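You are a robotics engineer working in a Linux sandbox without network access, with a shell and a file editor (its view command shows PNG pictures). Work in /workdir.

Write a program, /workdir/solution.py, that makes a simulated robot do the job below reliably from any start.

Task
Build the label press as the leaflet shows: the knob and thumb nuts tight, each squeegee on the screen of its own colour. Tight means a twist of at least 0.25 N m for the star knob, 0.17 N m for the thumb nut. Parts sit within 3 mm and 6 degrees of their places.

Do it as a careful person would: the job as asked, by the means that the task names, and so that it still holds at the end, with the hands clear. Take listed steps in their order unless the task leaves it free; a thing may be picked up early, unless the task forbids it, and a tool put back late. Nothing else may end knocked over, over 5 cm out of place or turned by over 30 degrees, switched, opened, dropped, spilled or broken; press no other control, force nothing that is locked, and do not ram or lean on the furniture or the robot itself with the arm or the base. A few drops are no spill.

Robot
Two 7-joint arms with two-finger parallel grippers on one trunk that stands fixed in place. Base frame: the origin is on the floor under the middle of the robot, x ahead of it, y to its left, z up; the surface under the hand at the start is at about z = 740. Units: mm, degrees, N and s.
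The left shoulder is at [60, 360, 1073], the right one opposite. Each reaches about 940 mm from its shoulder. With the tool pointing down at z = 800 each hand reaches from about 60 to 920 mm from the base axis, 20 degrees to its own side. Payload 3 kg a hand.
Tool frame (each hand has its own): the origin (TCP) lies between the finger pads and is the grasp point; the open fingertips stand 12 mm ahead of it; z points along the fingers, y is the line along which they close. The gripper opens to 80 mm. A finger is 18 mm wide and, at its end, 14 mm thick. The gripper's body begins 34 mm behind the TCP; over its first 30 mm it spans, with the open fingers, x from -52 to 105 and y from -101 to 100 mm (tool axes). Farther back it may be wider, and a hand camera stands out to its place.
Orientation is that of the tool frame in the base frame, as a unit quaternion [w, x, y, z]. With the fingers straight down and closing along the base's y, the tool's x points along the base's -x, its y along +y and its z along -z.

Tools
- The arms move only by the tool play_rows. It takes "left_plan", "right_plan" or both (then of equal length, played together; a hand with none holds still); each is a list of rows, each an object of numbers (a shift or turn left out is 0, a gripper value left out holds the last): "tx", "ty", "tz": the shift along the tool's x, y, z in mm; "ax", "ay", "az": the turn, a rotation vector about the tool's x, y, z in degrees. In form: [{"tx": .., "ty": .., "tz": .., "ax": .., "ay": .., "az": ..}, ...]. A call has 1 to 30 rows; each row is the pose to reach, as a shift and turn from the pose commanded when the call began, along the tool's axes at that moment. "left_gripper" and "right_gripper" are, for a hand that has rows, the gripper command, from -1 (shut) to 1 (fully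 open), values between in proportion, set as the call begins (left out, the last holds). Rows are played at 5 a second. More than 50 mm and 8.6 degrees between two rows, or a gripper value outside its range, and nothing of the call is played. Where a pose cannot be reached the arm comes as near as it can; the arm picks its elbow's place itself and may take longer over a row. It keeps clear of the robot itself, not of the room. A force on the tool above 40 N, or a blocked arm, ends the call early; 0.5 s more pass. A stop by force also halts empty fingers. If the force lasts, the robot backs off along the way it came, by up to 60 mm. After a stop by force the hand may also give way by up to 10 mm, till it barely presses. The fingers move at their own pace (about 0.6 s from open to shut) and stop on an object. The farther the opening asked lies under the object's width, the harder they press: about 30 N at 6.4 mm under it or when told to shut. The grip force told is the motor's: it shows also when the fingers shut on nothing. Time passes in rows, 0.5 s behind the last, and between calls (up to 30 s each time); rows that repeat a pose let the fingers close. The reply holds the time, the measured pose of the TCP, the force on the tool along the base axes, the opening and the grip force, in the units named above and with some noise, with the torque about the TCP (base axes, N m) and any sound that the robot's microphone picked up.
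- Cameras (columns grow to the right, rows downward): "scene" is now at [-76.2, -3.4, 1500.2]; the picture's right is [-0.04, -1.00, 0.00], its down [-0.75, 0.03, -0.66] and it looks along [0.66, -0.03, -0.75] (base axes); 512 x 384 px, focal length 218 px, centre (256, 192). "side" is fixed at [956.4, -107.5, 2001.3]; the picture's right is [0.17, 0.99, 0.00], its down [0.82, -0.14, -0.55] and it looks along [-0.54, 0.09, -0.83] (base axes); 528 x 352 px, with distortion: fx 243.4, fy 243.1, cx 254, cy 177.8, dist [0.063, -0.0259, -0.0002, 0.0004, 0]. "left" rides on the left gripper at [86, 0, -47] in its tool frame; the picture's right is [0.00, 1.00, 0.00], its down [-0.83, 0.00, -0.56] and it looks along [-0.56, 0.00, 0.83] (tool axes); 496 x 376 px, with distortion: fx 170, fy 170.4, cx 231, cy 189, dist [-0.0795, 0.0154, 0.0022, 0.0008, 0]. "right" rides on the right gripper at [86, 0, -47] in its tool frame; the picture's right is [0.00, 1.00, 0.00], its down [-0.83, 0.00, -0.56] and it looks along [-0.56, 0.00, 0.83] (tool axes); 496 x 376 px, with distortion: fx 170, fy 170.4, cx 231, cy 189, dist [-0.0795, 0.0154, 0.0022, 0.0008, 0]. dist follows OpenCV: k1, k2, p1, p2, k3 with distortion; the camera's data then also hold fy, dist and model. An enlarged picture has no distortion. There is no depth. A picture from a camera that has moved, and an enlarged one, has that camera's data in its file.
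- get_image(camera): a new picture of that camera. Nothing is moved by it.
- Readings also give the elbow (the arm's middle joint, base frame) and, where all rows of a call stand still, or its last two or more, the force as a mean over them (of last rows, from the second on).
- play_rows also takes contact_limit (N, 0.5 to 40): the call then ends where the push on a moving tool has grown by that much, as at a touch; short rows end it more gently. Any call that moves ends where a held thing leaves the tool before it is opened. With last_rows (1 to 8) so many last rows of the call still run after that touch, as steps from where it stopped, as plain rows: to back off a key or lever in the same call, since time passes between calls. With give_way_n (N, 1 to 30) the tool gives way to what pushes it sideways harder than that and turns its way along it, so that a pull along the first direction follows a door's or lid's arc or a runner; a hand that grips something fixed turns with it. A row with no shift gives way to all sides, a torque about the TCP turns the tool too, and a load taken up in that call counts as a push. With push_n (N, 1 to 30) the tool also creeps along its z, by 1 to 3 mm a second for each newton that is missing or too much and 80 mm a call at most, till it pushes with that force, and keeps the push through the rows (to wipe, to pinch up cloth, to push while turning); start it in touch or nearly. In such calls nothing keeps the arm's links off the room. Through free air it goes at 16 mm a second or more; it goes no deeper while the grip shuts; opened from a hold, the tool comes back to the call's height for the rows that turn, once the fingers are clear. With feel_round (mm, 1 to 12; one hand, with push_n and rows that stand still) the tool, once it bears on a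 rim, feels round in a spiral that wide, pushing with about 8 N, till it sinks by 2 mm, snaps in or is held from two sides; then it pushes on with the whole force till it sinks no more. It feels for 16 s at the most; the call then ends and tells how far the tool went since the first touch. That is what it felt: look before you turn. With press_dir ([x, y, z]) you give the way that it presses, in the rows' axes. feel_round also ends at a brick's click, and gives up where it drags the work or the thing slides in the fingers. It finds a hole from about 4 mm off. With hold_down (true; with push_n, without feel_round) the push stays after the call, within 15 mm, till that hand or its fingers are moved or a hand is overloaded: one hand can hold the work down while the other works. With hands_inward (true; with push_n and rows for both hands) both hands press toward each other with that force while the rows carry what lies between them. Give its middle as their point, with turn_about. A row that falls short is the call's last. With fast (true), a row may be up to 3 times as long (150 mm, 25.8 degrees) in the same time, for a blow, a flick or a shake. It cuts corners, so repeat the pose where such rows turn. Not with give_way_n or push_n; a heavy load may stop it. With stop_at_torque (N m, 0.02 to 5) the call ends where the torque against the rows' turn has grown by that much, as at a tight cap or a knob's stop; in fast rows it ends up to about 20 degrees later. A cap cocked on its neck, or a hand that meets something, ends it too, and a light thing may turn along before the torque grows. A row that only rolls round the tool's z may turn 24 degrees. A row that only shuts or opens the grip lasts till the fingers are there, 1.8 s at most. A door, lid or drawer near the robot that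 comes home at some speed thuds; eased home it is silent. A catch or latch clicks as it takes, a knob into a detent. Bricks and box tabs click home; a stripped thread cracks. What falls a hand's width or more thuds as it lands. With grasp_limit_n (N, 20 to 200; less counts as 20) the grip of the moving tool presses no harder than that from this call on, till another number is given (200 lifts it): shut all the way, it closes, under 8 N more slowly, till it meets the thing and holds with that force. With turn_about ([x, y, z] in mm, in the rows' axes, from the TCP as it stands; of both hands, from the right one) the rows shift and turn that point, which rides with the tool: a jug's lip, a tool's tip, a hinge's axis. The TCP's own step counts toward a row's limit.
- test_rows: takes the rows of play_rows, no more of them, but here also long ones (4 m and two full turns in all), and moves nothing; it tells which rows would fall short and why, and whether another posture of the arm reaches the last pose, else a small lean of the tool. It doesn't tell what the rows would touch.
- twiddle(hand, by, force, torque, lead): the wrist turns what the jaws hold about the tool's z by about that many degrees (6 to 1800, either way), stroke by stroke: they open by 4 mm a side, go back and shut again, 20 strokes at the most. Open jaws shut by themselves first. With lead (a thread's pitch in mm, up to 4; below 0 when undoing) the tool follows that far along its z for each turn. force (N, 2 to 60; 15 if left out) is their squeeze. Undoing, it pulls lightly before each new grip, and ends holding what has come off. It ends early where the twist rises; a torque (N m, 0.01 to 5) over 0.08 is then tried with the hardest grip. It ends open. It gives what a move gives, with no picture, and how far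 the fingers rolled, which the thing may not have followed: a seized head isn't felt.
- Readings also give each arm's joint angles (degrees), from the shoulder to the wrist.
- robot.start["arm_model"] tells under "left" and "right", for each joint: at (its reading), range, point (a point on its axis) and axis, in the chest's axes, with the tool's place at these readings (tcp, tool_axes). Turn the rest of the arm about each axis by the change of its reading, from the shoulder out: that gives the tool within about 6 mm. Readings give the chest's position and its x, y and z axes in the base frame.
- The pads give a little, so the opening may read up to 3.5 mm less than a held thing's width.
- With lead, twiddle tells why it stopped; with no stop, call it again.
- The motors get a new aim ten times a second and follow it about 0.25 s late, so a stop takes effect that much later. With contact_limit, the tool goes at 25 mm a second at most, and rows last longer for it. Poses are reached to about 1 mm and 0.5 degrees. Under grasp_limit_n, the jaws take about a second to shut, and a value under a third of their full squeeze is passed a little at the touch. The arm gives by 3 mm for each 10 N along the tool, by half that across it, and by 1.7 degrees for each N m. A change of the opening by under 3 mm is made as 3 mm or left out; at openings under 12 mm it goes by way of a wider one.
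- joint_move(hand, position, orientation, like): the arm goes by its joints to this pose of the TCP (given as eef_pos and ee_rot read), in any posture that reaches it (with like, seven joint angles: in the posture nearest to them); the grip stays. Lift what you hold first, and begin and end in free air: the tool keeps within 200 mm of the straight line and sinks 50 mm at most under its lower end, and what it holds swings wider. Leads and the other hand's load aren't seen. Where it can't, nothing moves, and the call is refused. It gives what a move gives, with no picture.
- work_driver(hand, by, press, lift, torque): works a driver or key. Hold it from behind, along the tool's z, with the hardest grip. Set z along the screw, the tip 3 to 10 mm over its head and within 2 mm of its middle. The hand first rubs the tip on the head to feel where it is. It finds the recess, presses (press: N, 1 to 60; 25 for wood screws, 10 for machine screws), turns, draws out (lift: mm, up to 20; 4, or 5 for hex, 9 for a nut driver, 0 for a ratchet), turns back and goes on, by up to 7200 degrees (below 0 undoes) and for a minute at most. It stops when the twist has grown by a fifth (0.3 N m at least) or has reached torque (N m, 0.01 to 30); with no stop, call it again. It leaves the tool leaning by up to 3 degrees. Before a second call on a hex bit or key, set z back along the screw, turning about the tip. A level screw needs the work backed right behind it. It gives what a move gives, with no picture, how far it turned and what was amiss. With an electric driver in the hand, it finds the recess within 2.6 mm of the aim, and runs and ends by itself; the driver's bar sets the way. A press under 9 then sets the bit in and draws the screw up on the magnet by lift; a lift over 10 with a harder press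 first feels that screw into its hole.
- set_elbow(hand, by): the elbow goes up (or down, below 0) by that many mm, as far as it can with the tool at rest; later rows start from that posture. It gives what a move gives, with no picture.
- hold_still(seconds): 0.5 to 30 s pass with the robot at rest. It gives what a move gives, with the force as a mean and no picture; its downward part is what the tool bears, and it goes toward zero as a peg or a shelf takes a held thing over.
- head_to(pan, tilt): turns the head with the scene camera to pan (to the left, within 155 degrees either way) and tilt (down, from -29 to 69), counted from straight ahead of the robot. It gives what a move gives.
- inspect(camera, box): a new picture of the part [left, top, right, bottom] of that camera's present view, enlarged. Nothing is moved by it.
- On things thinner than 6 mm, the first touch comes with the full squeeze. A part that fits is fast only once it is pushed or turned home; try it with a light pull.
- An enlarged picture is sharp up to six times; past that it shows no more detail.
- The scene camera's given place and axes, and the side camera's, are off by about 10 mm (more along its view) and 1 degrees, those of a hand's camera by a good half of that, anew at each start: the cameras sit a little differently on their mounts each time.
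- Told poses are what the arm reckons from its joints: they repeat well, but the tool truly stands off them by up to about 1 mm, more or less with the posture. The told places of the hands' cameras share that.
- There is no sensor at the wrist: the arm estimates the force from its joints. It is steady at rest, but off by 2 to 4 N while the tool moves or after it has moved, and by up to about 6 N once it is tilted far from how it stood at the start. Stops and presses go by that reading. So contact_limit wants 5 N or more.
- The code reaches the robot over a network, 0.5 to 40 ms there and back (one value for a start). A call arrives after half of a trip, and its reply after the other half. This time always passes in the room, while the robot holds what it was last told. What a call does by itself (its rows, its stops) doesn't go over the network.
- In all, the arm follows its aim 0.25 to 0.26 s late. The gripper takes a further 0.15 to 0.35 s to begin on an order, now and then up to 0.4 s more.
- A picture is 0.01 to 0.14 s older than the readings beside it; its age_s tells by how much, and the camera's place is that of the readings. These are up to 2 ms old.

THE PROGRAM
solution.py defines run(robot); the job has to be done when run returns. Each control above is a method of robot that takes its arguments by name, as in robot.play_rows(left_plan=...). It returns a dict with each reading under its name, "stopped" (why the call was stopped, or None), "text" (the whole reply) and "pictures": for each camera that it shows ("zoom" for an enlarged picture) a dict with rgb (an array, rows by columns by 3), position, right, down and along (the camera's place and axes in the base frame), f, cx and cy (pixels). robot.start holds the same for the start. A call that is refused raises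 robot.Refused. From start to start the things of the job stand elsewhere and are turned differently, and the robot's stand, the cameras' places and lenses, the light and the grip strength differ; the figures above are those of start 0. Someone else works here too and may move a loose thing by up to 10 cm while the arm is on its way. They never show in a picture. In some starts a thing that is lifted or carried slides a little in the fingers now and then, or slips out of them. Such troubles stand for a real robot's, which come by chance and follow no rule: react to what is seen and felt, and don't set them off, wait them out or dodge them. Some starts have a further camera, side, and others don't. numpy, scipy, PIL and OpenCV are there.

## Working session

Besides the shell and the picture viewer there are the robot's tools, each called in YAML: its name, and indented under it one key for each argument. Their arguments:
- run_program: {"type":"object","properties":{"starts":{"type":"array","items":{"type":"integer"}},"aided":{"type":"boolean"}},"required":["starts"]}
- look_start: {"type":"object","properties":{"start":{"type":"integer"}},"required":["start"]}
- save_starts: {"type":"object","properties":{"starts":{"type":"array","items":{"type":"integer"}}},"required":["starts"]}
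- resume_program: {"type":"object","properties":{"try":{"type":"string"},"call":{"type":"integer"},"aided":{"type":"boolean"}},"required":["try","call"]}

Start 0 reads:
clock: 0.0
left_eef_pos: [532.2, 261.6, 1068.2]
left_ee_rot: [0.0, 0.0, 1.0, 0.0]
left_wrist_force: [0.0, 0.0, 0.0]
left_torque: [0.0, 0.0, 0.0]
left_gripper_width: 80.0
left_finger_force: 0.1
left_joint angles: [6.0, -10.9, 5.5, 131.3, 1.2, 59.5, 10.8]
left_elbow: [80.0, 350.1, 1398.9]
right_eef_pos: [591.4, -328.6, 1042.4]
right_ee_rot: [-0.001, 0.0, 1.0, -0.001]
right_wrist_force: [0.0, 0.0, 0.0]
right_torque: [0.0, 0.0, 0.0]
right_gripper_width: 80.0
right_finger_force: 0.0
right_joint angles: [2.0, -0.8, 1.4, 123.9, -0.1, 57.1, 3.5]
right_elbow: [137.9, -354.9, 1390.1]
chest position: [0.0, 0.1, 1073.0]
chest axes: [[1.0, -0.0002, 0.0], [0.0002, 1.0, 0.0], [0.0, 0.0, 1.0]]
head pan, tilt: [-2.2, 48.9]
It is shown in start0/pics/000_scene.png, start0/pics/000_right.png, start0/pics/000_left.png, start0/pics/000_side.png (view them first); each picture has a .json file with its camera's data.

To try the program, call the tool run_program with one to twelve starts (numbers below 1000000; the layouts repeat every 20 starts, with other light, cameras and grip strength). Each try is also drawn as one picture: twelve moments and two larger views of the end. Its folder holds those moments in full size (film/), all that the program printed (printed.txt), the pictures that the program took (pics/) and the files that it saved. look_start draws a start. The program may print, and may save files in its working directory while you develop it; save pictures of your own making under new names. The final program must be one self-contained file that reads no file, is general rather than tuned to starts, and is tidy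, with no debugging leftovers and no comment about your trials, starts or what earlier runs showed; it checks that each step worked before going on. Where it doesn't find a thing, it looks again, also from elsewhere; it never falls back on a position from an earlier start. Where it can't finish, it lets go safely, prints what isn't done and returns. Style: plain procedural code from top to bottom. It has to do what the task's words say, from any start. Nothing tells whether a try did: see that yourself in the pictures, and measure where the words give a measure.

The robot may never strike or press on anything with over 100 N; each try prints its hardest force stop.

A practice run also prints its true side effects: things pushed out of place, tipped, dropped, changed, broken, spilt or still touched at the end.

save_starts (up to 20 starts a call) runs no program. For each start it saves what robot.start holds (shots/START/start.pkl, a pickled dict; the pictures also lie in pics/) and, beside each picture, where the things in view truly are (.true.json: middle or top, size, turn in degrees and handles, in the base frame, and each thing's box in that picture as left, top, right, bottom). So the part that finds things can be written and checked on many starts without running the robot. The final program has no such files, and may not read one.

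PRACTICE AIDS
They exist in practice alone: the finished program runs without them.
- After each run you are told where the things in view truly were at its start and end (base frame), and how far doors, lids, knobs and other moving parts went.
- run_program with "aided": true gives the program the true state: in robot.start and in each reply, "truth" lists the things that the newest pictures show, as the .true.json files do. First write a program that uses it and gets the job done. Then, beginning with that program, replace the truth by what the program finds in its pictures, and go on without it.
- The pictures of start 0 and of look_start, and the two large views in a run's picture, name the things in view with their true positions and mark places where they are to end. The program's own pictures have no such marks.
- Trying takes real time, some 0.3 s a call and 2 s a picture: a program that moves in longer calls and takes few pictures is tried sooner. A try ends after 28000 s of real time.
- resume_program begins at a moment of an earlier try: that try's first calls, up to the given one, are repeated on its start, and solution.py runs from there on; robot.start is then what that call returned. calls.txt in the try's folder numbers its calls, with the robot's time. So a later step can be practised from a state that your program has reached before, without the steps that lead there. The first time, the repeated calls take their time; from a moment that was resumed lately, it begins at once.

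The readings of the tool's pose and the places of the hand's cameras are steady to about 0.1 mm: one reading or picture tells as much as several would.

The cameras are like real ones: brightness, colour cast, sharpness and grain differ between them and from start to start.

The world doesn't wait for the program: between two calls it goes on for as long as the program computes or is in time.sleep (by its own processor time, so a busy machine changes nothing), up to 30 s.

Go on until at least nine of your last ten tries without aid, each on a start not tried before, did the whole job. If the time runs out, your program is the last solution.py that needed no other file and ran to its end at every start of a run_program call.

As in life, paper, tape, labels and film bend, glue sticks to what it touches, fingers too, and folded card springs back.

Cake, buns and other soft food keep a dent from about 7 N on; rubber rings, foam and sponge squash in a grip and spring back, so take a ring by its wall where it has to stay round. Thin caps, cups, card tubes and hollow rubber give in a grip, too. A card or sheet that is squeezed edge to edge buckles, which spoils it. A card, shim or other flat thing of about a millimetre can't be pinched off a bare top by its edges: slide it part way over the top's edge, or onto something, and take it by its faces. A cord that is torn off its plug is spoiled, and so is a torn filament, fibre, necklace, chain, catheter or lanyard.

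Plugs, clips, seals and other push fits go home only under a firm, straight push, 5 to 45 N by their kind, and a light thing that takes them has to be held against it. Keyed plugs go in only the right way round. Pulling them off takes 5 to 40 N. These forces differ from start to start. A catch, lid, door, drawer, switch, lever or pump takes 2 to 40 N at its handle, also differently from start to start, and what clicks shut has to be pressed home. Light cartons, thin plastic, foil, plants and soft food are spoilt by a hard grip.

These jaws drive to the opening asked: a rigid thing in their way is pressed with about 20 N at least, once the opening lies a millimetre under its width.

```bash
cd /workdir; ls -laR . | head -50; cat start0/pics/*.json; nproc; free -g; python3 -V; python3 -c "import cv2, scipy, numpy; print(cv2.__version__, scipy.__version__, numpy.__version__)"
```

```text
.:
total 16
drwxr-xr-x  4 agent agent 4096 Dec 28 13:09 .
drwxr-xr-x 22 root  root  4096 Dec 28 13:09 ..
drwxr-xr-x  2 agent agent 4096 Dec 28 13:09 pics
drwxr-xr-x  3 agent agent 4096 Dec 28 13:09 start0

./pics:
total 8
drwxr-xr-x 2 agent agent 4096 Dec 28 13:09 .
drwxr-xr-x 4 agent agent 4096 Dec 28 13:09 ..

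./start0:
total 12
drwxr-xr-x 3 agent agent 4096 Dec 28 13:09 .
drwxr-xr-x 4 agent agent 4096 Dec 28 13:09 ..
drwxr-xr-x 2 agent agent 4096 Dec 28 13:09 pics

./start0/pics:
total 1208
drwxr-xr-x 2 agent agent   4096 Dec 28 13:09 .
drwxr-xr-x 3 agent agent   4096 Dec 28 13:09 ..
-rw-r--r-- 1 agent agent    270 Jan  1  1970 000_left.json
-rw-r--r-- 1 agent agent 307067 Jan  1  1970 000_left.png
-rw-r--r-- 1 agent agent    272 Jan  1  1970 000_right.json
-rw-r--r-- 1 agent agent 301895 Jan  1  1970 000_right.png
-rw-r--r-- 1 agent agent    195 Jan  1  1970 000_scene.json
-rw-r--r-- 1 agent agent 303300 Jan  1  1970 000_scene.png
-rw-r--r-- 1 agent agent    274 Jan  1  1970 000_side.json
-rw-r--r-- 1 agent agent 291640 Jan  1  1970 000_side.png
{"position": [446.4, 261.7, 1115.2], "right": [0.0009, 1.0, 0.0002], "down": [0.827, -0.0009, 0.5623], "along": [0.5623, -0.0004, -0.827], "f": 170.0, "cx": 231.0, "cy": 189.0, "fy": 170.4, "dist": [-0.0795, 0.0154, 0.0022, 0.0008, 0], "model": "radial", "age_s": 0.024}{"position": [505.7, -326.5, 1090.4], "right": [0.0005, 1.0, -0.0021], "down": [0.8282, 0.0007, 0.5604], "along": [0.5604, -0.002, -0.8282], "f": 170.0, "cx": 231.0, "cy": 189.0, "fy": 170.4, "dist": [-0.0795, 0.0154, 0.0022, 0.0008, 0], "model": "radial", "age_s": 0.035}{"position": [-76.2, -3.4, 1500.2], "right": [-0.0388, -0.9992, 0.0], "down": [-0.753, 0.0292, -0.6573], "along": [0.6568, -0.0255, -0.7536], "f": 218.3, "cx": 256.0, "cy": 192.0, "age_s": 0.045}{"position": [956.4, -107.5, 2001.3], "right": [0.1682, 0.9857, 0.0], "down": [0.8223, -0.1403, -0.5514], "along": [-0.5435, 0.0928, -0.8342], "f": 243.4, "cx": 254.0, "cy": 177.8, "fy": 243.1, "dist": [0.063, -0.0259, -0.0002, 0.0004, 0], "model": "radial", "age_s": 0.041}2
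               total        used        free      shared  buff/cache   available
Mem:               3           0           3           0           0           3
Swap:              0           0           0
Python 3.13.15
4.12.0 1.16.1 2.3.5
```

View /workdir/start0/pics/000_scene.png

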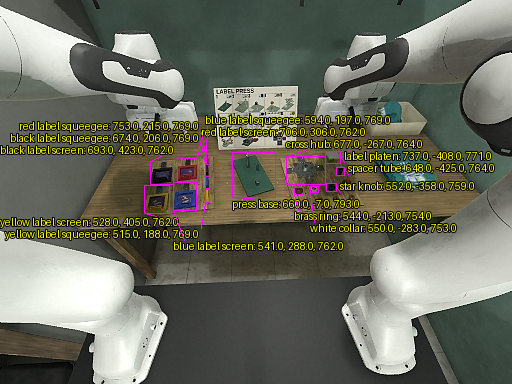

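View /workdir/start0/pics/000_right.png

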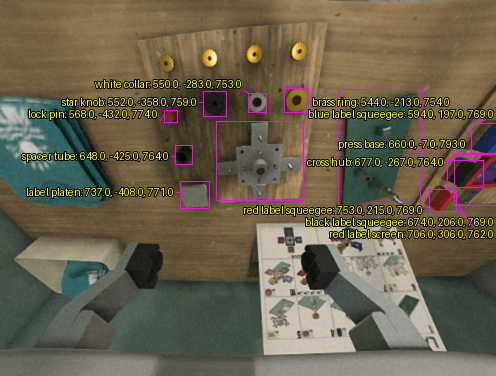

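View /workdir/start0/pics/000_left.png

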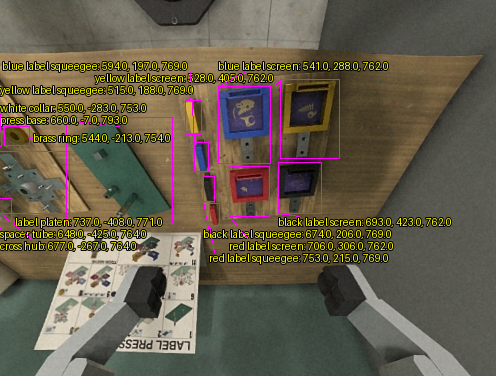

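View /workdir/start0/pics/000_side.png

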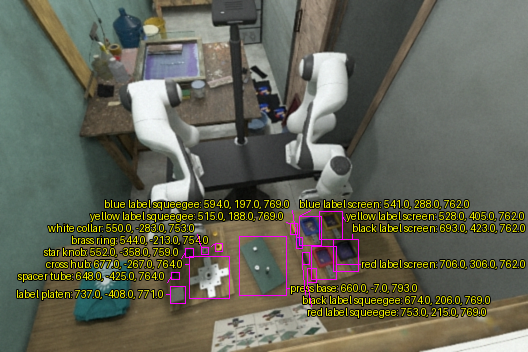

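save_starts:
  starts: [0,1,2,3,4,5,6,7,8,9,10,11,12,13,14,15,16,17,18,19]

```text
shots/0: start.pkl, pics/000_scene.true.json, pics/000_right.true.json, pics/000_left.true.json, pics/000_side.true.json
shots/1: start.pkl, pics/000_scene.true.json, pics/000_right.true.json, pics/000_left.true.json, pics/000_side.true.json
shots/2: start.pkl, pics/000_scene.true.json, pics/000_right.true.json, pics/000_left.true.json
shots/3: start.pkl, pics/000_scene.true.json, pics/000_right.true.json, pics/000_left.true.json, pics/000_side.true.json
shots/4: start.pkl, pics/000_scene.true.json, pics/000_right.true.json, pics/000_left.true.json, pics/000_side.true.json
shots/5: start.pkl, pics/000_scene.true.json, pics/000_right.true.json, pics/000_left.true.json, pics/000_side.true.json
shots/6: start.pkl, pics/000_scene.true.json, pics/000_right.true.json, pics/000_left.true.json, pics/000_side.true.json
shots/7: start.pkl, pics/000_scene.true.json, pics/000_right.true.json, pics/000_left.true.json, pics/000_side.true.json
shots/8: start.pkl, pics/000_scene.true.json, pics/000_right.true.json, pics/000_left.true.json, pics/000_side.true.json
shots/9: start.pkl, pics/000_scene.true.json, pics/000_right.true.json, pics/000_left.true.json, pics/000_side.true.json
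shots/10: start.pkl, pics/000_scene.true.json, pics/000_right.true.json, pics/000_left.true.json, pics/000_side.true.json
shots/11: start.pkl, pics/000_scene.true.json, pics/000_right.true.json, pics/000_left.true.json, pics/000_side.true.json
shots/12: start.pkl, pics/000_scene.true.json, pics/000_right.true.json, pics/000_left.true.json, pics/000_side.true.json
shots/13: start.pkl, pics/000_scene.true.json, pics/000_right.true.json, pics/000_left.true.json, pics/000_side.true.json
shots/14: start.pkl, pics/000_scene.true.json, pics/000_right.true.json, pics/000_left.true.json, pics/000_side.true.json
shots/15: start.pkl, pics/000_scene.true.json, pics/000_right.true.json, pics/000_left.true.json, pics/000_side.true.json
shots/16: start.pkl, pics/000_scene.true.json, pics/000_right.true.json, pics/000_left.true.json, pics/000_side.true.json
shots/17: start.pkl, pics/000_scene.true.json, pics/000_right.true.json, pics/000_left.true.json, pics/000_side.true.json
shots/18: start.pkl, pics/000_scene.true.json, pics/000_right.true.json, pics/000_left.true.json, pics/000_side.true.json
shots/19: start.pkl, pics/000_scene.true.json, pics/000_right.true.json, pics/000_left.true.json, pics/000_side.true.json
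```

```bash
cd /workdir; cat > solution.py <<'E'
import pickle
import numpy as np
from PIL import Image
def run(robot):
    s=robot.start
    for k,v in s.items():
        if k!='pictures': print(k, v)
    print([m for m in dir(robot)])
    for i,b in enumerate([[205,80,305,155],[210,85,260,122],[250,85,300,122],[210,115,260,152],[250,115,300,152],[225,145,285,205],[280,145,350,205],[135,150,215,220]]):
        r=robot.inspect(camera='scene',box=b)
        print(r['text'])
        z=r['pictures']['zoom']
        print({k:v for k,v in z.items() if k!='rgb'}, z['rgb'].shape)
        Image.fromarray(z['rgb']).save(f'z{i}.png')
E
```

```text
(no output)
```

run_program:
  starts: [0]
  aided: true

```text
start 0: the program ran to its end; ended at 1 s after 8 calls; force stops 0; side effects: none; picture: runs/002_start0/film.png
truly, at the start (base frame, mm): press base middle [660.0, -7.0, 793.0], turned -72.0 degrees; label platen middle [737.0, -408.0, 771.0], turned -85.0 degrees; spacer tube middle [648.0, -425.0, 764.0], turned -85.0 degrees; brass ring middle [544.0, -213.0, 754.0], turned -85.0 degrees; white collar middle [550.0, -283.0, 753.0], turned -85.0 degrees; cross hub middle [677.0, -267.0, 764.0], turned -85.0 degrees; lock pin middle [568.0, -432.0, 774.0], turned -85.0 degrees; black label screen middle [693.0, 423.0, 762.0], turned -84.0 degrees; black label squeegee middle [674.0, 206.0, 769.0], turned 6.0 degrees; red label screen middle [706.0, 306.0, 762.0], turned -84.0 degrees; red label squeegee middle [753.0, 215.0, 769.0], turned 6.0 degrees; yellow label screen middle [528.0, 405.0, 762.0], turned -84.0 degrees; yellow label squeegee middle [515.0, 188.0, 769.0], turned 6.0 degrees; blue label screen middle [541.0, 288.0, 762.0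], turned -84.0 degrees; blue label squeegee middle [594.0, 197.0, 769.0], turned 6.0 degrees; star knob middle [552.0, -358.0, 759.0], turned -85.0 degrees
truly, at the end (base frame, mm): press base middle [660.0, -7.0, 793.0], turned -72.0 degrees; label platen middle [737.0, -408.0, 771.0], turned -85.0 degrees; spacer tube middle [648.0, -425.0, 764.0], turned -85.0 degrees; brass ring middle [544.0, -213.0, 754.0], turned -85.0 degrees; white collar middle [550.0, -283.0, 753.0], turned -85.0 degrees; cross hub middle [677.0, -267.0, 764.0], turned -85.0 degrees; lock pin middle [568.0, -432.0, 774.0], turned -85.0 degrees; black label screen middle [693.0, 423.0, 762.0], turned -84.0 degrees; black label squeegee middle [674.0, 206.0, 769.0], turned 6.0 degrees; red label screen middle [706.0, 306.0, 762.0], turned -84.0 degrees; red label squeegee middle [753.0, 215.0, 769.0], turned 6.0 degrees; yellow label screen middle [528.0, 405.0, 762.0], turned -84.0 degrees; yellow label squeegee middle [515.0, 188.0, 769.0], turned 6.0 degrees; blue label screen middle [541.0, 288.0, 762.0], turned -84.0 degrees; blue label squeegee middle [594.0, 197.0, 769.0], turned 6.0 degrees; star knob middle [552.0, -358.0, 759.0], turned -85.0 degrees
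repr__', '__setattr__', '__sizeof__', '__static_attributes__', '__str__', '__subclasshook__', '__weakref__', '_answer', '_n', 'start']
5.12 times; it has an f, cx and cy of its own
{'position': array([ -76.2,   -3.4, 1500.2]), 'right': array([-0.0387, -0.9993,  0.    ]), 'down': array([-0.753 ,  0.0291, -0.6573]), 'along': array([ 0.6568, -0.0254, -0.7536]), 'f': 1117.8, 'cx': 261.1, 'cy': 573.4, 'age_s': 0.041} (384, 512, 3)
10.24 times; it has an f, cx and cy of its own
{'position': array([ -76.2,   -3.4, 1500.2]), 'right': array([-0.0386, -0.9993,  0.    ]), 'down': array([-0.753 ,  0.029 , -0.6573]), 'along': array([ 0.6568, -0.0254, -0.7536]), 'f': 2235.6, 'cx': 471.0, 'cy': 1098.2, 'age_s': 0.051} (384, 512, 3)
10.24 times; it has an f, cx and cy of its own
{'position': array([ -76.2,   -3.4, 1500.2]), 'right': array([-0.0386, -0.9993,  0.    ]), 'down': array([-0.753 ,  0.0291, -0.6573]), 'along': array([ 0.6568, -0.0253, -0.7536]), 'f': 2235.6, 'cx': 61.4, 'cy': 1098.2, 'age_s': 0.028} (384, 512, 3)
10.24 times; it has an f, cx and cy of its own
{'position': array([ -76.2,   -3.4, 1500.2]), 'right': array([-0.0386, -0.9993,  0.    ]), 'down': array([-0.753 ,  0.0291, -0.6573]), 'along': array([ 0.6568, -0.0253, -0.7536]), 'f': 2235.6, 'cx': 471.0, 'cy': 791.0, 'age_s': 0.038} (384, 512, 3)
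10.24 times; it has an f, cx and cy of its own
{'position': array([ -76.2,   -3.4, 1500.2]), 'right': array([-0.0386, -0.9993,  0.    ]), 'down': array([-0.753 ,  0.0291, -0.6573]), 'along': array([ 0.6568, -0.0254, -0.7536]), 'f': 2235.6, 'cx': 61.4, 'cy': 791.0, 'age_s': 0.048} (384, 512, 3)
6.40 times; it has an f, cx and cy of its own
{'position': array([ -76.2,   -3.4, 1500.2]), 'right': array([-0.0386, -0.9993,  0.    ]), 'down': array([-0.753 ,  0.0291, -0.6573]), 'along': array([ 0.6568, -0.0254, -0.7536]), 'f': 1397.2, 'cx': 262.4, 'cy': 300.8, 'age_s': 0.025} (384, 512, 3)
6.40 times; it has an f, cx and cy of its own
{'position': array([ -76.2,   -3.4, 1500.2]), 'right': array([-0.0386, -0.9993,  0.    ]), 'down': array([-0.753 ,  0.0291, -0.6573]), 'along': array([ 0.6568, -0.0254, -0.7536]), 'f': 1397.2, 'cx': -121.6, 'cy': 300.8, 'age_s': 0.022} (384, 512, 3)
5.49 times; it has an f, cx and cy of its own
{'position': array([ -76.2,   -3.4, 1500.2]), 'right': array([-0.0386, -0.9993,  0.    ]), 'down': array([-0.753 ,  0.0291, -0.6573]), 'along': array([ 0.6568, -0.0254, -0.7536]), 'f': 1197.6, 'cx': 700.3, 'cy': 230.4, 'age_s': 0.032} (384, 512, 3)
```

```bash
cd /workdir; ls -R runs | head -60; cat runs/002_start0/printed.txt | cut -c1-3000 | head -60; cat shots/0/pics/000_scene.true.json
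```

```text
runs:
002_start0

runs/002_start0:
calls.txt
film
film.png
pics
printed.txt
solution.py
z0.png
z1.png
z2.png
z3.png
z4.png
z5.png
z6.png
z7.png

runs/002_start0/film:
00_0s.png
01_0s.png
02_0s.png
03_0s.png
04_0s.png
05_0s.png
06_1s.png
07_1s.png
08_1s.png
09_1s.png
10_1s.png
11_1s.png

runs/002_start0/pics:
000_left.json
000_left.png
000_right.json
000_right.png
000_scene.json
000_scene.png
000_side.json
000_side.png
001_zoom.json
001_zoom.png
002_zoom.json
002_zoom.png
003_zoom.json
003_zoom.png
004_zoom.json
004_zoom.png
005_zoom.json
005_zoom.png
006_zoom.json
006_zoom.png
007_zoom.json
007_zoom.png
008_zoom.json
008_zoom.png
stopped None
text clock: 0.0
left_eef_pos: [532.2, 261.6, 1068.2]
left_ee_rot: [0.0, 0.0, 1.0, 0.0]
left_wrist_force: [0.0, 0.0, 0.0]
left_torque: [0.0, 0.0, 0.0]
left_gripper_width: 80.0
left_finger_force: 0.1
left_joint angles: [6.0, -10.9, 5.5, 131.3, 1.2, 59.5, 10.8]
left_elbow: [80.0, 350.1, 1398.9]
right_eef_pos: [591.4, -328.6, 1042.4]
right_ee_rot: [-0.001, 0.0, 1.0, -0.001]
right_wrist_force: [0.0, 0.0, 0.0]
right_torque: [0.0, 0.0, 0.0]
right_gripper_width: 80.0
right_finger_force: 0.0
right_joint angles: [2.0, -0.8, 1.4, 123.9, -0.1, 57.1, 3.5]
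right_elbow: [137.9, -354.9, 1390.1]
chest position: [0.0, 0.1, 1073.0]
chest axes: [[1.0, -0.0002, 0.0], [0.0002, 1.0, 0.0], [0.0, 0.0, 1.0]]
head pan, tilt: [-2.2, 48.9]
clock 0.0
left_eef_pos [532.2, 261.6, 1068.2]
left_ee_rot [0.0, 0.0, 1.0, 0.0]
left_wrist_force [0.0, 0.0, 0.0]
left_torque [0.0, 0.0, 0.0]
left_gripper_width 80.0
left_finger_force 0.1
left_joint angles [6.0, -10.9, 5.5, 131.3, 1.2, 59.5, 10.8]
left_elbow [80.0, 350.1, 1398.9]
right_eef_pos [591.4, -328.6, 1042.4]
right_ee_rot [-0.001, 0.0, 1.0, -0.001]
right_wrist_force [0.0, 0.0, 0.0]
right_torque [0.0, 0.0, 0.0]
right_gripper_width 80.0
right_finger_force 0.0
right_joint angles [2.0, -0.8, 1.4, 123.9, -0.1, 57.1, 3.5]
right_elbow [137.9, -354.9, 1390.1]
chest position [0.0, 0.1, 1073.0]
chest axes [[1.0, -0.0002, 0.0], [0.0002, 1.0, 0.0], [0.0, 0.0, 1.0]]
head pan, tilt [-2.2, 48.9]
truth [{'name': 'press base', 'centre': [660.0, -7.0, 793.0], 'size': [130.0, 250.0, 106.0], 'yaw': -72.0, 'tilt': 0, 'foot_top_z': [740.0, 846.0]}, {'name': 'label platen', 'centre': [737.0, -408.0, 771.0], 'size': [56.0, 56.0, 44.0], 'yaw': -85.0, 'tilt': 0, 'foot_top_z': [749.0, 793.0]}, {'name': 'spacer tube', 'centre': [648.0, -425.0, 764.0], 'size': [28.0, 28.0, 30.0], 'yaw': -85.0, 'tilt': 0, 'foot_top_z': [749.0, 779.0]}, {'name': 'brass ring', 'centre': [544.0, -213.0, 754.0], 'size': [38.0, 38.0, 10.0], 'yaw': -85.0, 'tilt': 0, 'foot_top_z': [749.0, 759.0]}, {'name': 'white collar', 'centre': [550.0, -283.0, 753.0], 'size': [32.0, 32.0, 8.0], 'yaw': -85.0, 'tilt': 0, 'foot_top_z': [749.0, 757.0]}, {'name': 'cross hub', 'centre': [677.0, -267.0, 764.0], 'size': [184.0, 184.0, 30.0], 'yaw': -85.0, 'tilt': 0, 'foot_top_z': [749.0, 779.0]}, {'name': 'lock pin', 'centre': [568.0, -432.0, 774.0], 'size': [16.0, 16.0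, 46.0], 'yaw': -85.0, 'tilt': 0, 'foot_top_z': [751.0, 797.0]}, {'name': 'black label screen', 'centre': [693.0, 423.0, 762.0], 'size': [90.0, 144.0, 27.0], 'yaw': -84.0, 'tilt': 0, 'foot_top_z': [749.0, 776.0]}, {'name': 'black label squeegee', 'centre': [674.0, 206.0, 769.0], 'size': [54.0, 14.0, 38.0], 'yaw': 6.0, 'tilt': 0, 'foot_top_z': [750.0, 788.0]}, {'name': 'red label screen', 'centre': [706.0, 306.0, 762.0], 'size': [90.0, 144.0, 27.0], 'yaw': -84.0, 'tilt': 0, 'foot_top_z': [749.0, 776.0]}, {'name': 'red label squeegee', 'centre': [753.0, 215.0, 769.0], 'size': [54.0, 14.0, 38.0], 'yaw': 6.0, 'tilt': 0, 'foot_top_z': [750.0, 788.0]}, {'name': 'yellow label screen', 'centre': [528.0, 405.0, 762.0], 'size': [90.0, 144.0, 27.0], 'yaw': -84.0, 'tilt': 0, 'foot_top_z': [749.0, 776.0]}, {'name': 'yellow label squeegee', 'centre': [515.0, 188.0, 769.0], 'size': [54.0, 14.0, 38.0], 'yaw': 6.0, 'tilt': 0, 'foot_top_z': [750.0, 788.0]}, {'name': 'blue label screen', 'centre': [541.0, 288.0, 762.0], 'size': [90.0, 144.0, 27.0], 'yaw': -84.0, 'tilt': 0, 'foot_top_z': [749.0, 776.0]}, {'name': 'blue label squeegee', 'centre': [594.0, 197.0, 769.0], 'size': [54.0, 14.0, 38.0], 'yaw': 6.0, 'tilt': 0, 'foot_top_z': [750.0, 788.0]}, {'name': 'star knob', 'centre': [552.0, -358.0, 759.0], 'size': [38.0, 38.0, 20.0], 'yaw': -85.0, 'tilt': 0, 'foot_top_z': [749.0, 769.0]}]
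arm_model {'left': {'at': [6.02, -10.87, 5.51, 131.32, 1.2, 59.5, 10.79], 'range': [[-164.0, 164.0], [-99.0, 99.0], [-164.0, 164.0], [6.0, 174.0], [-164.0, 164.0], [-33.0, 179.0], [-209.0, 119.0]], 'point': [[60.0, 360.0, 0.0], [60.0, 360.0, 0.0], [0.8, 366.2, 310.3], [80.1, 349.9, 325.8], [445.9, 278.3, 202.0], [445.9, 278.3, 202.0], [532.4, 261.7, 95.0]], 'axis': [[0.0, 0.0, -1.0], [0.1048, 0.9945, 0.0], [0.1875, -0.0198, -0.9821], [0.1981, 0.98, 0.0181], [-0.8463, 0.1617, 0.5075], [0.1877, 0.9822, 0.0001], [-0.0001, -0.0001, 1.0]], 'slides': [False, False, False, False, False, False, False], 'tcp': [532.4, 261.8, -5.0], 'tool_axes': [[-1.0, 0.0004, -0.0001], [0.0004, 1.0, 0.0001], [0.0001, 0.0001, -1.0]]}, 'right': {'at': [2.04, -0.77, 1.39, 123.86, -0.1, 57.06, 3.46], 'range': [[-164.0, 164.0], [-99.0, 99.0], [-164.0, 164.0], [6.0, 174.0], [-164.0, 164.0], [-33.0, 179.0], [-209.0, 119.0]], 'point': [[60.0, -360.0, 0.0], [60.0, -360.0, 0.0], [55.7, -360.2, 316.0], [138.1, -355.2, 317.1], [504.2, -333.4, 176.6], [504.2, -333.4, 176.6], [591.8, -328.2, 69.4]], 'axis': [[0.0, 0.0, 1.0], [-0.0355, 0.9994, 0.0], [-0.0135, -0.0005, 0.9999], [-0.0597, 0.9982, -0.0003], [0.8364, 0.0499, -0.5459], [-0.0607, 0.9982, -0.0018], [-0.0023, -0.002, -1.0]], 'slides': [False, False, False, False, False, False, False], 'tcp': [591.6, -328.4, -30.6], 'tool_axes': [[-1.0, -0.0003, 0.0023], [-0.0003, 1.0, -0.002], [-0.0023, -0.002, -1.0]]}}
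['Refused', '__class__', '__delattr__', '__dict__', '__dir__', '__doc__', '__eq__', '__firstlineno__', '__format__', '__ge__', '__getattr__', '__getattribute__', '__getstate__', '__gt__', '__hash__', '__init__', '__init_subclass__', '__le__', '__lt__', '__module__', '__ne__', '__new__', '__reduce__', '__reduce_ex__', '__repr__', '__setattr__', '__sizeof__', '__static_attributes__', '__str__', '__subclasshook__', '__weakref__', '_answer', '_n', 'start']
5.12 times; it has an f, cx and cy of its own
{'position': array([ -76.2,   -3.4, 1500.2]), 'right': array([-0.0387, -0.9993,  0.    ]), 'down': array([-0.753 ,  0.0291, -0.6573]), 'along': array([ 0.6568, -0.0254, -0.7536]), 'f': 1117.8, 'cx': 261.1, 'cy': 573.4, 'age_s': 0.041} (384, 512, 3)
10.24 times; it has an f, cx and cy of its own
{'position': array([ -76.2,   -3.4, 1500.2]), 'right': array([-0.0386, -0.9993,  0.    ]), 'down': array([-0.753 ,  0.029 , -0.6573]), 'along': array([ 0.6568, -0.0254, -0.7536]), 'f': 2235.6, 'cx': 471.0, 'cy': 1098.2, 'age_s': 0.051} (384, 512, 3)
10.24 times; it has an f, cx and cy of its own
{'position': array([ -76.2,   -3.4, 1500.2]), 'right': array([-0.0386, -0.9993,  0.    ]), 'down': array([-0.753 ,  0.0291, -0.6573]), 'along': array([ 0.6568, -0.0253, -0.7536]), 'f': 2235.6, 'cx': 61.4, 'cy': 1098.2, 'age_s': 0.028} (384, 512, 3)
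10.24 times; it has an f, cx and cy of its own
{'position': array([ -76.2,   -3.4, 1500.2]), 'right': array([-0.0386, -0.9993,  0.    ]), 'down': array([-0.753 ,  0.0291, -0.6573]), 'along': array([ 0.6568, -0.0253, -0.7536]), 'f': 2235.6, 'cx': 471.0, 'cy': 791.0, 'age_s': 0.038} (384, 512, 3)
10.24 times; it has an f, cx and cy of its own
{'position': array([ -76.2,   -3.4, 1500.2]), 'right': array([-0.0386, -0.9993,  0.    ]), 'down': array([-0.753 ,  0.0291, -0.6573]), 'along': array([ 0.6568, -0.0254, -0.7536]), 'f': 2235.6, 'cx': 61.4, 'cy': 791.0, 'age_s': 0.048} (384, 512, 3)
6.40 times; it has an f, cx and cy of its own
{'position': array([ -76.2,   -3.4, 1500.2]), 'right': array([-0.0386, -0.9993,  0.    ]), 'down': array([-0.753 ,  0.0291, -0.6573]), 'along': array([ 0.6568, -0.0254, -0.7536]), 'f': 1397.2, 'cx': 262.4, 'cy': 300.8, 'age_s': 0.025} (384, 512, 3)
6.40 times; it has an f, cx and cy of its own
{'position': array([ -76.2,   -3.4, 1500.2]), 'right': array([-0.0386, -0.9993,  0.    ]), 'down': array([-0.753 ,  0.0291, -0.6573]), 'along': array([ 0.6568, -0.0254, -0.7536]), 'f': 1397.2, 'cx': -121.6, 'cy': 300.8, 'age_s': 0.022} (384, 512, 3)
5.49 times; it has an f, cx and cy of its own
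{'position': array([ -76.2,   -3.4, 1500.2]), 'right': array([-0.0386, -0.9993,  0.    ]), 'down': array([-0.753 ,  0.0291, -0.6573]), 'along': array([ 0.6568, -0.0254, -0.7536]), 'f': 1197.6, 'cx': 700.3, 'cy': 230.4, 'age_s': 0.032} (384, 512, 3)
{"time_s": 0.0, "things": [{"name": "press base", "centre": [660.0, -7.0, 793.0], "size": [130.0, 250.0, 106.0], "yaw": -72.0, "tilt": 0, "foot_top_z": [740.0, 846.0], "box": [232, 152, 275, 197]}, {"name": "label platen", "centre": [737.0, -408.0, 771.0], "size": [56.0, 56.0, 44.0], "yaw": -85.0, "tilt": 0, "foot_top_z": [749.0, 793.0], "box": [325, 151, 340, 163]}, {"name": "spacer tube", "centre": [648.0, -425.0, 764.0], "size": [28.0, 28.0, 30.0], "yaw": -85.0, "tilt": 0, "foot_top_z": [749.0, 779.0], "box": [336, 167, 344, 175]}, {"name": "brass ring", "centre": [544.0, -213.0, 754.0], "size": [38.0, 38.0, 10.0], "yaw": -85.0, "tilt": 0, "foot_top_z": [749.0, 759.0], "box": [294, 187, 303, 194]}, {"name": "white collar", "centre": [550.0, -283.0, 753.0], "size": [32.0, 32.0, 8.0], "yaw": -85.0, "tilt": 0, "foot_top_z": [749.0, 757.0], "box": [310, 186, 318, 192]}, {"name": "cross hub", "centre": [677.0, -267.0, 764.0], "size": [184.0, 184.0, 30.0], "yaw": -85.0, "tilt": 0, "foot_top_z": [749.0, 779.0], "box": [286, 156, 325, 184]}, {"name": "lock pin", "centre": [568.0, -432.0, 774.0], "size": [16.0, 16.0, 46.0], "yaw": -85.0, "tilt": 0, "foot_top_z": [751.0, 797.0]}, {"name": "black label screen", "centre": [693.0, 423.0, 762.0], "size": [90.0, 144.0, 27.0], "yaw": -84.0, "tilt": 0, "foot_top_z": [749.0, 776.0], "box": [150, 161, 173, 184]}, {"name": "black label squeegee", "centre": [674.0, 206.0, 769.0], "size": [54.0, 14.0, 38.0], "yaw": 6.0, "tilt": 0, "foot_top_z": [750.0, 788.0], "box": [205, 164, 209, 176]}, {"name":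 "red label screen", "centre": [706.0, 306.0, 762.0], "size": [90.0, 144.0, 27.0], "yaw": -84.0, "tilt": 0, "foot_top_z": [749.0, 776.0], "box": [177, 158, 197, 181]}, {"name": "red label squeegee", "centre": [753.0, 215.0, 769.0], "size": [54.0, 14.0, 38.0], "yaw": 6.0, "tilt": 0, "foot_top_z": [750.0, 788.0], "box": [205, 153, 209, 164]}, {"name": "yellow label screen", "centre": [528.0, 405.0, 762.0], "size": [90.0, 144.0, 27.0], "yaw": -84.0, "tilt": 0, "foot_top_z": [749.0, 776.0], "box": [144, 185, 169, 213]}, {"name": "yellow label squeegee", "centre": [515.0, 188.0, 769.0], "size": [54.0, 14.0, 38.0], "yaw": 6.0, "tilt": 0, "foot_top_z": [750.0, 788.0], "box": [205, 189, 209, 202]}, {"name": "blue label screen", "centre": [541.0, 288.0, 762.0], "size": [90.0, 144.0, 27.0], "yaw": -84.0, "tilt": 0, "foot_top_z": [749.0, 776.0], "box": [173, 182, 196, 210]}, {"name": "blue label squeegee", "centre": [594.0, 197.0, 769.0], "size": [54.0, 14.0, 38.0], "yaw": 6.0, "tilt": 0, "foot_top_z": [750.0, 788.0], "box": [205, 176, 209, 188]}, {"name": "star knob", "centre": [552.0, -358.0, 759.0], "size": [38.0, 38.0, 20.0], "yaw": -85.0, "tilt": 0, "foot_top_z": [749.0, 769.0], "box": [326, 183, 336, 191]}]}
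```

View /workdir/runs/002_start0/z0.png

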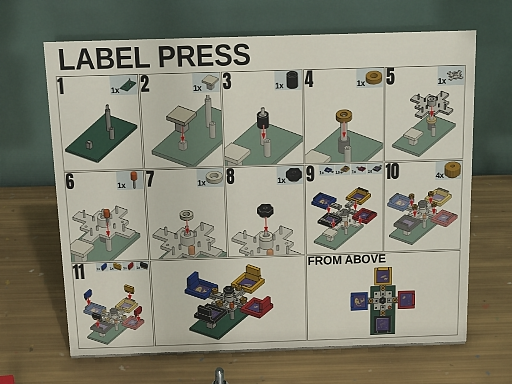

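View /workdir/runs/002_start0/film.png

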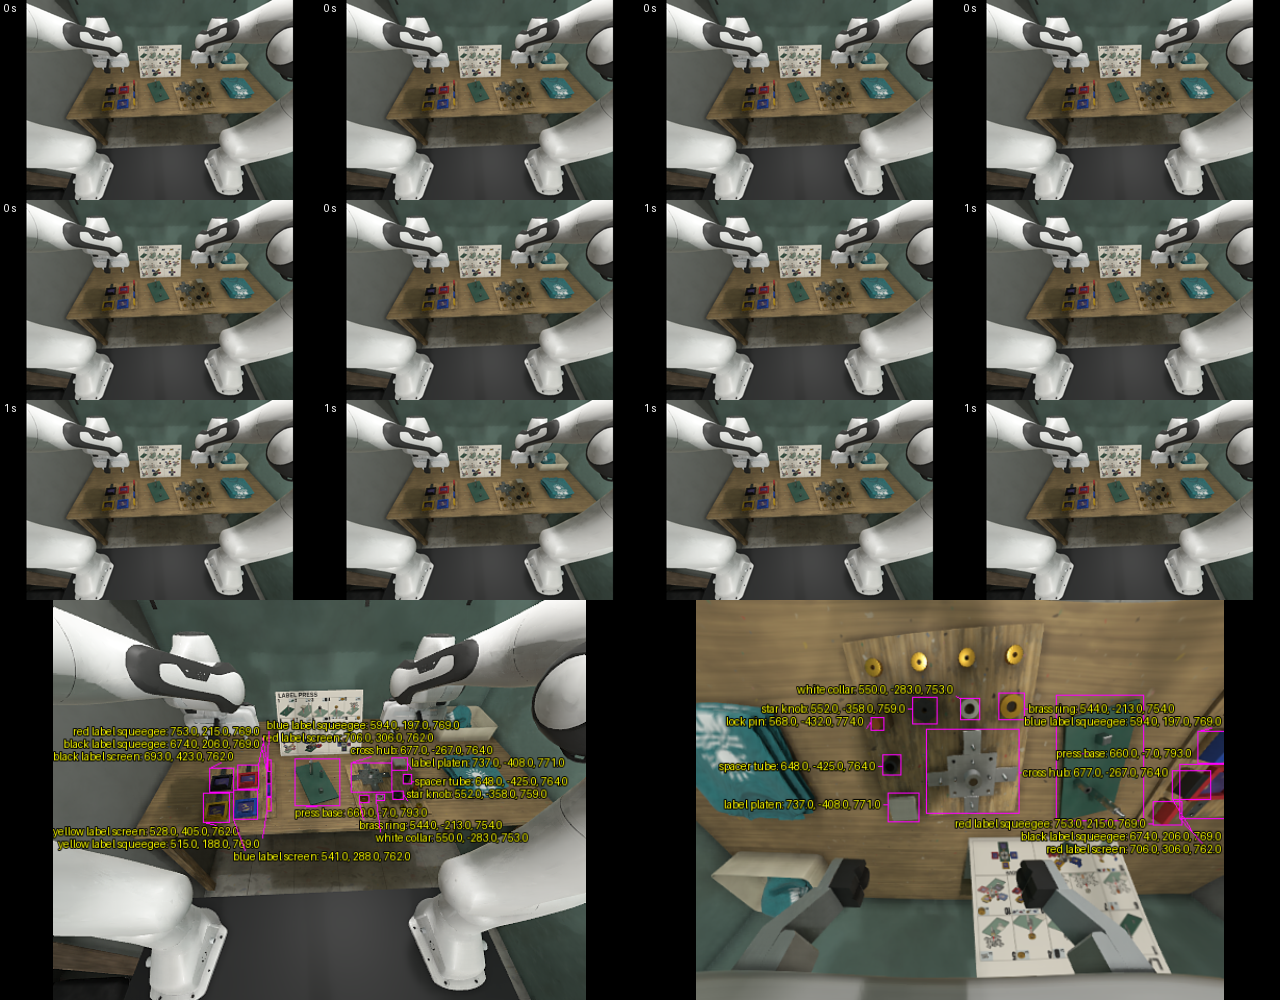

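```bash
cd /workdir; mkdir -p dev; cat > dev/mont.py <<'E'
import sys
from PIL import Image, ImageDraw
def mont(files,out,cols=2,scale=1.0,label=True):
    ims=[Image.open(f).convert('RGB') for f in files]
    ims=[i.resize((int(i.width*scale),int(i.height*scale)),Image.LANCZOS) for i in ims]
    w=max(i.width for i in ims);h=max(i.height for i in ims)
    rows=(len(ims)+cols-1)//cols
    M=Image.new('RGB',(w*cols,h*rows))
    d=ImageDraw.Draw(M)
    for k,i in enumerate(ims):
        M.paste(i,((k%cols)*w,(k//cols)*h))
        if label: d.text(((k%cols)*w+3,(k//cols)*h+3),'/'.join(files[k].split('/')[-3:]),fill=(255,255,0))
    M.save(out)
if __name__=='__main__':
    mont(sys.argv[4:],sys.argv[1],int(sys.argv[2]),float(sys.argv[3]))
E
python3 dev/mont.py dev/m.png 2 1.4 runs/002_start0/z[1-4].png; python3 dev/mont.py dev/m2.png 2 1.4 runs/002_start0/z[5-7].png
python3 - <<'E'
import pickle
from PIL import Image
M=Image.new('RGB',(4*420,5*230))
for s in range(20):
    d=pickle.load(open(f'/workdir/shots/{s}/start.pkl','rb'))
    im=Image.fromarray(d['pictures']['scene']['rgb']).crop((110,70,410,235)).resize((420,230),Image.LANCZOS)
    M.paste(im,((s%4)*420,(s//4)*230))
    print(s,d['left_eef_pos'],d['right_eef_pos'],d['head pan, tilt'],d['chest position'],{k:(v['rgb'].shape,v['f']) for k,v in d['pictures'].items()})
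M.save('/workdir/dev/all.png')
E
```

```text
0 [532.2, 261.6, 1068.2] [591.4, -328.6, 1042.4] [-2.2, 48.9] [0.0, 0.1, 1073.0] {'scene': ((384, 512, 3), 218.3), 'right': ((376, 496, 3), 170.0), 'left': ((376, 496, 3), 170.0), 'side': ((352, 528, 3), 243.4)}
1 [485.9, 214.2, 1112.6] [503.6, -264.3, 1064.6] [3.4, 45.6] [0.1, 0.1, 1073.0] {'scene': ((384, 512, 3), 204.5), 'right': ((376, 496, 3), 170.0), 'left': ((376, 496, 3), 170.0), 'side': ((352, 528, 3), 305.1)}
2 [555.4, 179.5, 1110.7] [563.1, -293.9, 1092.9] [6.1, 46.6] [0.0, 0.1, 1072.9] {'scene': ((384, 512, 3), 214.0), 'right': ((376, 496, 3), 170.0), 'left': ((376, 496, 3), 170.0)}
3 [566.0, 181.2, 1124.8] [533.7, -165.9, 1129.3] [-1.3, 47.1] [0.1, -0.0, 1073.0] {'scene': ((384, 512, 3), 207.5), 'right': ((376, 496, 3), 170.0), 'left': ((376, 496, 3), 170.0), 'side': ((352, 528, 3), 261.8)}
4 [519.5, 170.9, 1035.7] [595.9, -304.3, 1031.7] [-1.1, 35.7] [-0.1, -0.2, 1073.1] {'scene': ((384, 512, 3), 229.6), 'right': ((376, 496, 3), 170.0), 'left': ((376, 496, 3), 170.0), 'side': ((352, 528, 3), 345.6)}
5 [558.5, 178.0, 1126.4] [511.4, -222.9, 1083.1] [0.3, 47.8] [0.1, 0.0, 1073.0] {'scene': ((384, 512, 3), 257.8), 'right': ((376, 496, 3), 170.0), 'left': ((376, 496, 3), 170.0), 'side': ((352, 528, 3), 281.0)}
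6 [472.6, 237.9, 1026.2] [630.1, -270.5, 1029.3] [0.7, 46.9] [-0.0, -0.0, 1073.0] {'scene': ((384, 512, 3), 198.0), 'right': ((376, 496, 3), 170.0), 'left': ((376, 496, 3), 170.0), 'side': ((352, 528, 3), 301.9)}
7 [651.5, 230.3, 1046.9] [526.8, -189.7, 1026.9] [4.5, 45.7] [-0.0, 0.0, 1072.9] {'scene': ((384, 512, 3), 214.9), 'right': ((376, 496, 3), 170.0), 'left': ((376, 496, 3), 170.0), 'side': ((352, 528, 3), 283.4)}
8 [633.5, 265.9, 1063.1] [566.1, -348.3, 1061.0] [1.3, 45.0] [0.0, -0.1, 1073.1] {'scene': ((384, 512, 3), 256.0), 'right': ((376, 496, 3), 170.0), 'left': ((376, 496, 3), 170.0), 'side': ((352, 528, 3), 246.5)}
9 [476.8, 234.7, 1043.0] [512.8, -265.1, 1076.6] [6.6, 52.9] [0.2, 0.0, 1073.1] {'scene': ((384, 512, 3), 213.7), 'right': ((376, 496, 3), 170.0), 'left': ((376, 496, 3), 170.0), 'side': ((352, 528, 3), 297.5)}
10 [504.7, 152.5, 1116.6] [501.8, -192.0, 1094.3] [3.5, 48.7] [0.1, -0.1, 1073.1] {'scene': ((384, 512, 3), 196.7), 'right': ((376, 496, 3), 170.0), 'left': ((376, 496, 3), 170.0), 'side': ((352, 528, 3), 301.7)}
11 [554.9, 247.5, 1110.5] [564.1, -294.5, 1052.6] [0.5, 46.2] [-0.0, 0.1, 1073.1] {'scene': ((384, 512, 3), 236.3), 'right': ((376, 496, 3), 170.0), 'left': ((376, 496, 3), 170.0), 'side': ((352, 528, 3), 310.1)}
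12 [516.6, 187.1, 1112.1] [514.7, -290.9, 1112.6] [2.1, 45.5] [0.0, 0.0, 1073.0] {'scene': ((384, 512, 3), 241.3), 'right': ((376, 496, 3), 170.0), 'left': ((376, 496, 3), 170.0), 'side': ((352, 528, 3), 284.0)}
13 [590.4, 260.2, 1074.7] [536.4, -288.8, 1061.8] [-2.0, 47.3] [0.2, -0.1, 1073.2] {'scene': ((384, 512, 3), 232.4), 'right': ((376, 496, 3), 170.0), 'left': ((376, 496, 3), 170.0), 'side': ((352, 528, 3), 282.8)}
14 [529.0, 225.5, 1120.5] [503.8, -267.7, 1073.8] [5.2, 37.8] [0.2, -0.0, 1072.9] {'scene': ((384, 512, 3), 245.1), 'right': ((376, 496, 3), 170.0), 'left': ((376, 496, 3), 170.0), 'side': ((352, 528, 3), 245.6)}
15 [484.7, 214.6, 1098.9] [627.4, -263.4, 1109.1] [1.3, 46.6] [-0.1, 0.0, 1073.0] {'scene': ((384, 512, 3), 214.2), 'right': ((376, 496, 3), 170.0), 'left': ((376, 496, 3), 170.0), 'side': ((352, 528, 3), 284.6)}
16 [625.3, 248.5, 1125.5] [527.1, -303.8, 1119.5] [4.3, 45.7] [-0.1, 0.1, 1073.2] {'scene': ((384, 512, 3), 231.6), 'right': ((376, 496, 3), 170.0), 'left': ((376, 496, 3), 170.0), 'side': ((352, 528, 3), 263.8)}
17 [507.0, 240.5, 1033.4] [652.9, -237.8, 1124.2] [-0.6, 47.1] [-0.1, 0.1, 1073.0] {'scene': ((384, 512, 3), 242.7), 'right': ((376, 496, 3), 170.0), 'left': ((376, 496, 3), 170.0), 'side': ((352, 528, 3), 252.4)}
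18 [634.0, 270.6, 1126.3] [607.2, -336.0, 1062.1] [-1.7, 48.1] [0.1, 0.0, 1073.2] {'scene': ((384, 512, 3), 204.3), 'right': ((376, 496, 3), 170.0), 'left': ((376, 496, 3), 170.0), 'side': ((352, 528, 3), 286.8)}
19 [596.8, 242.0, 1067.5] [661.0, -224.9, 1090.9] [-2.7, 48.5] [-0.2, -0.0, 1073.2] {'scene': ((384, 512, 3), 211.7), 'right': ((376, 496, 3), 170.0), 'left': ((376, 496, 3), 170.0), 'side': ((352, 528, 3), 261.2)}
```

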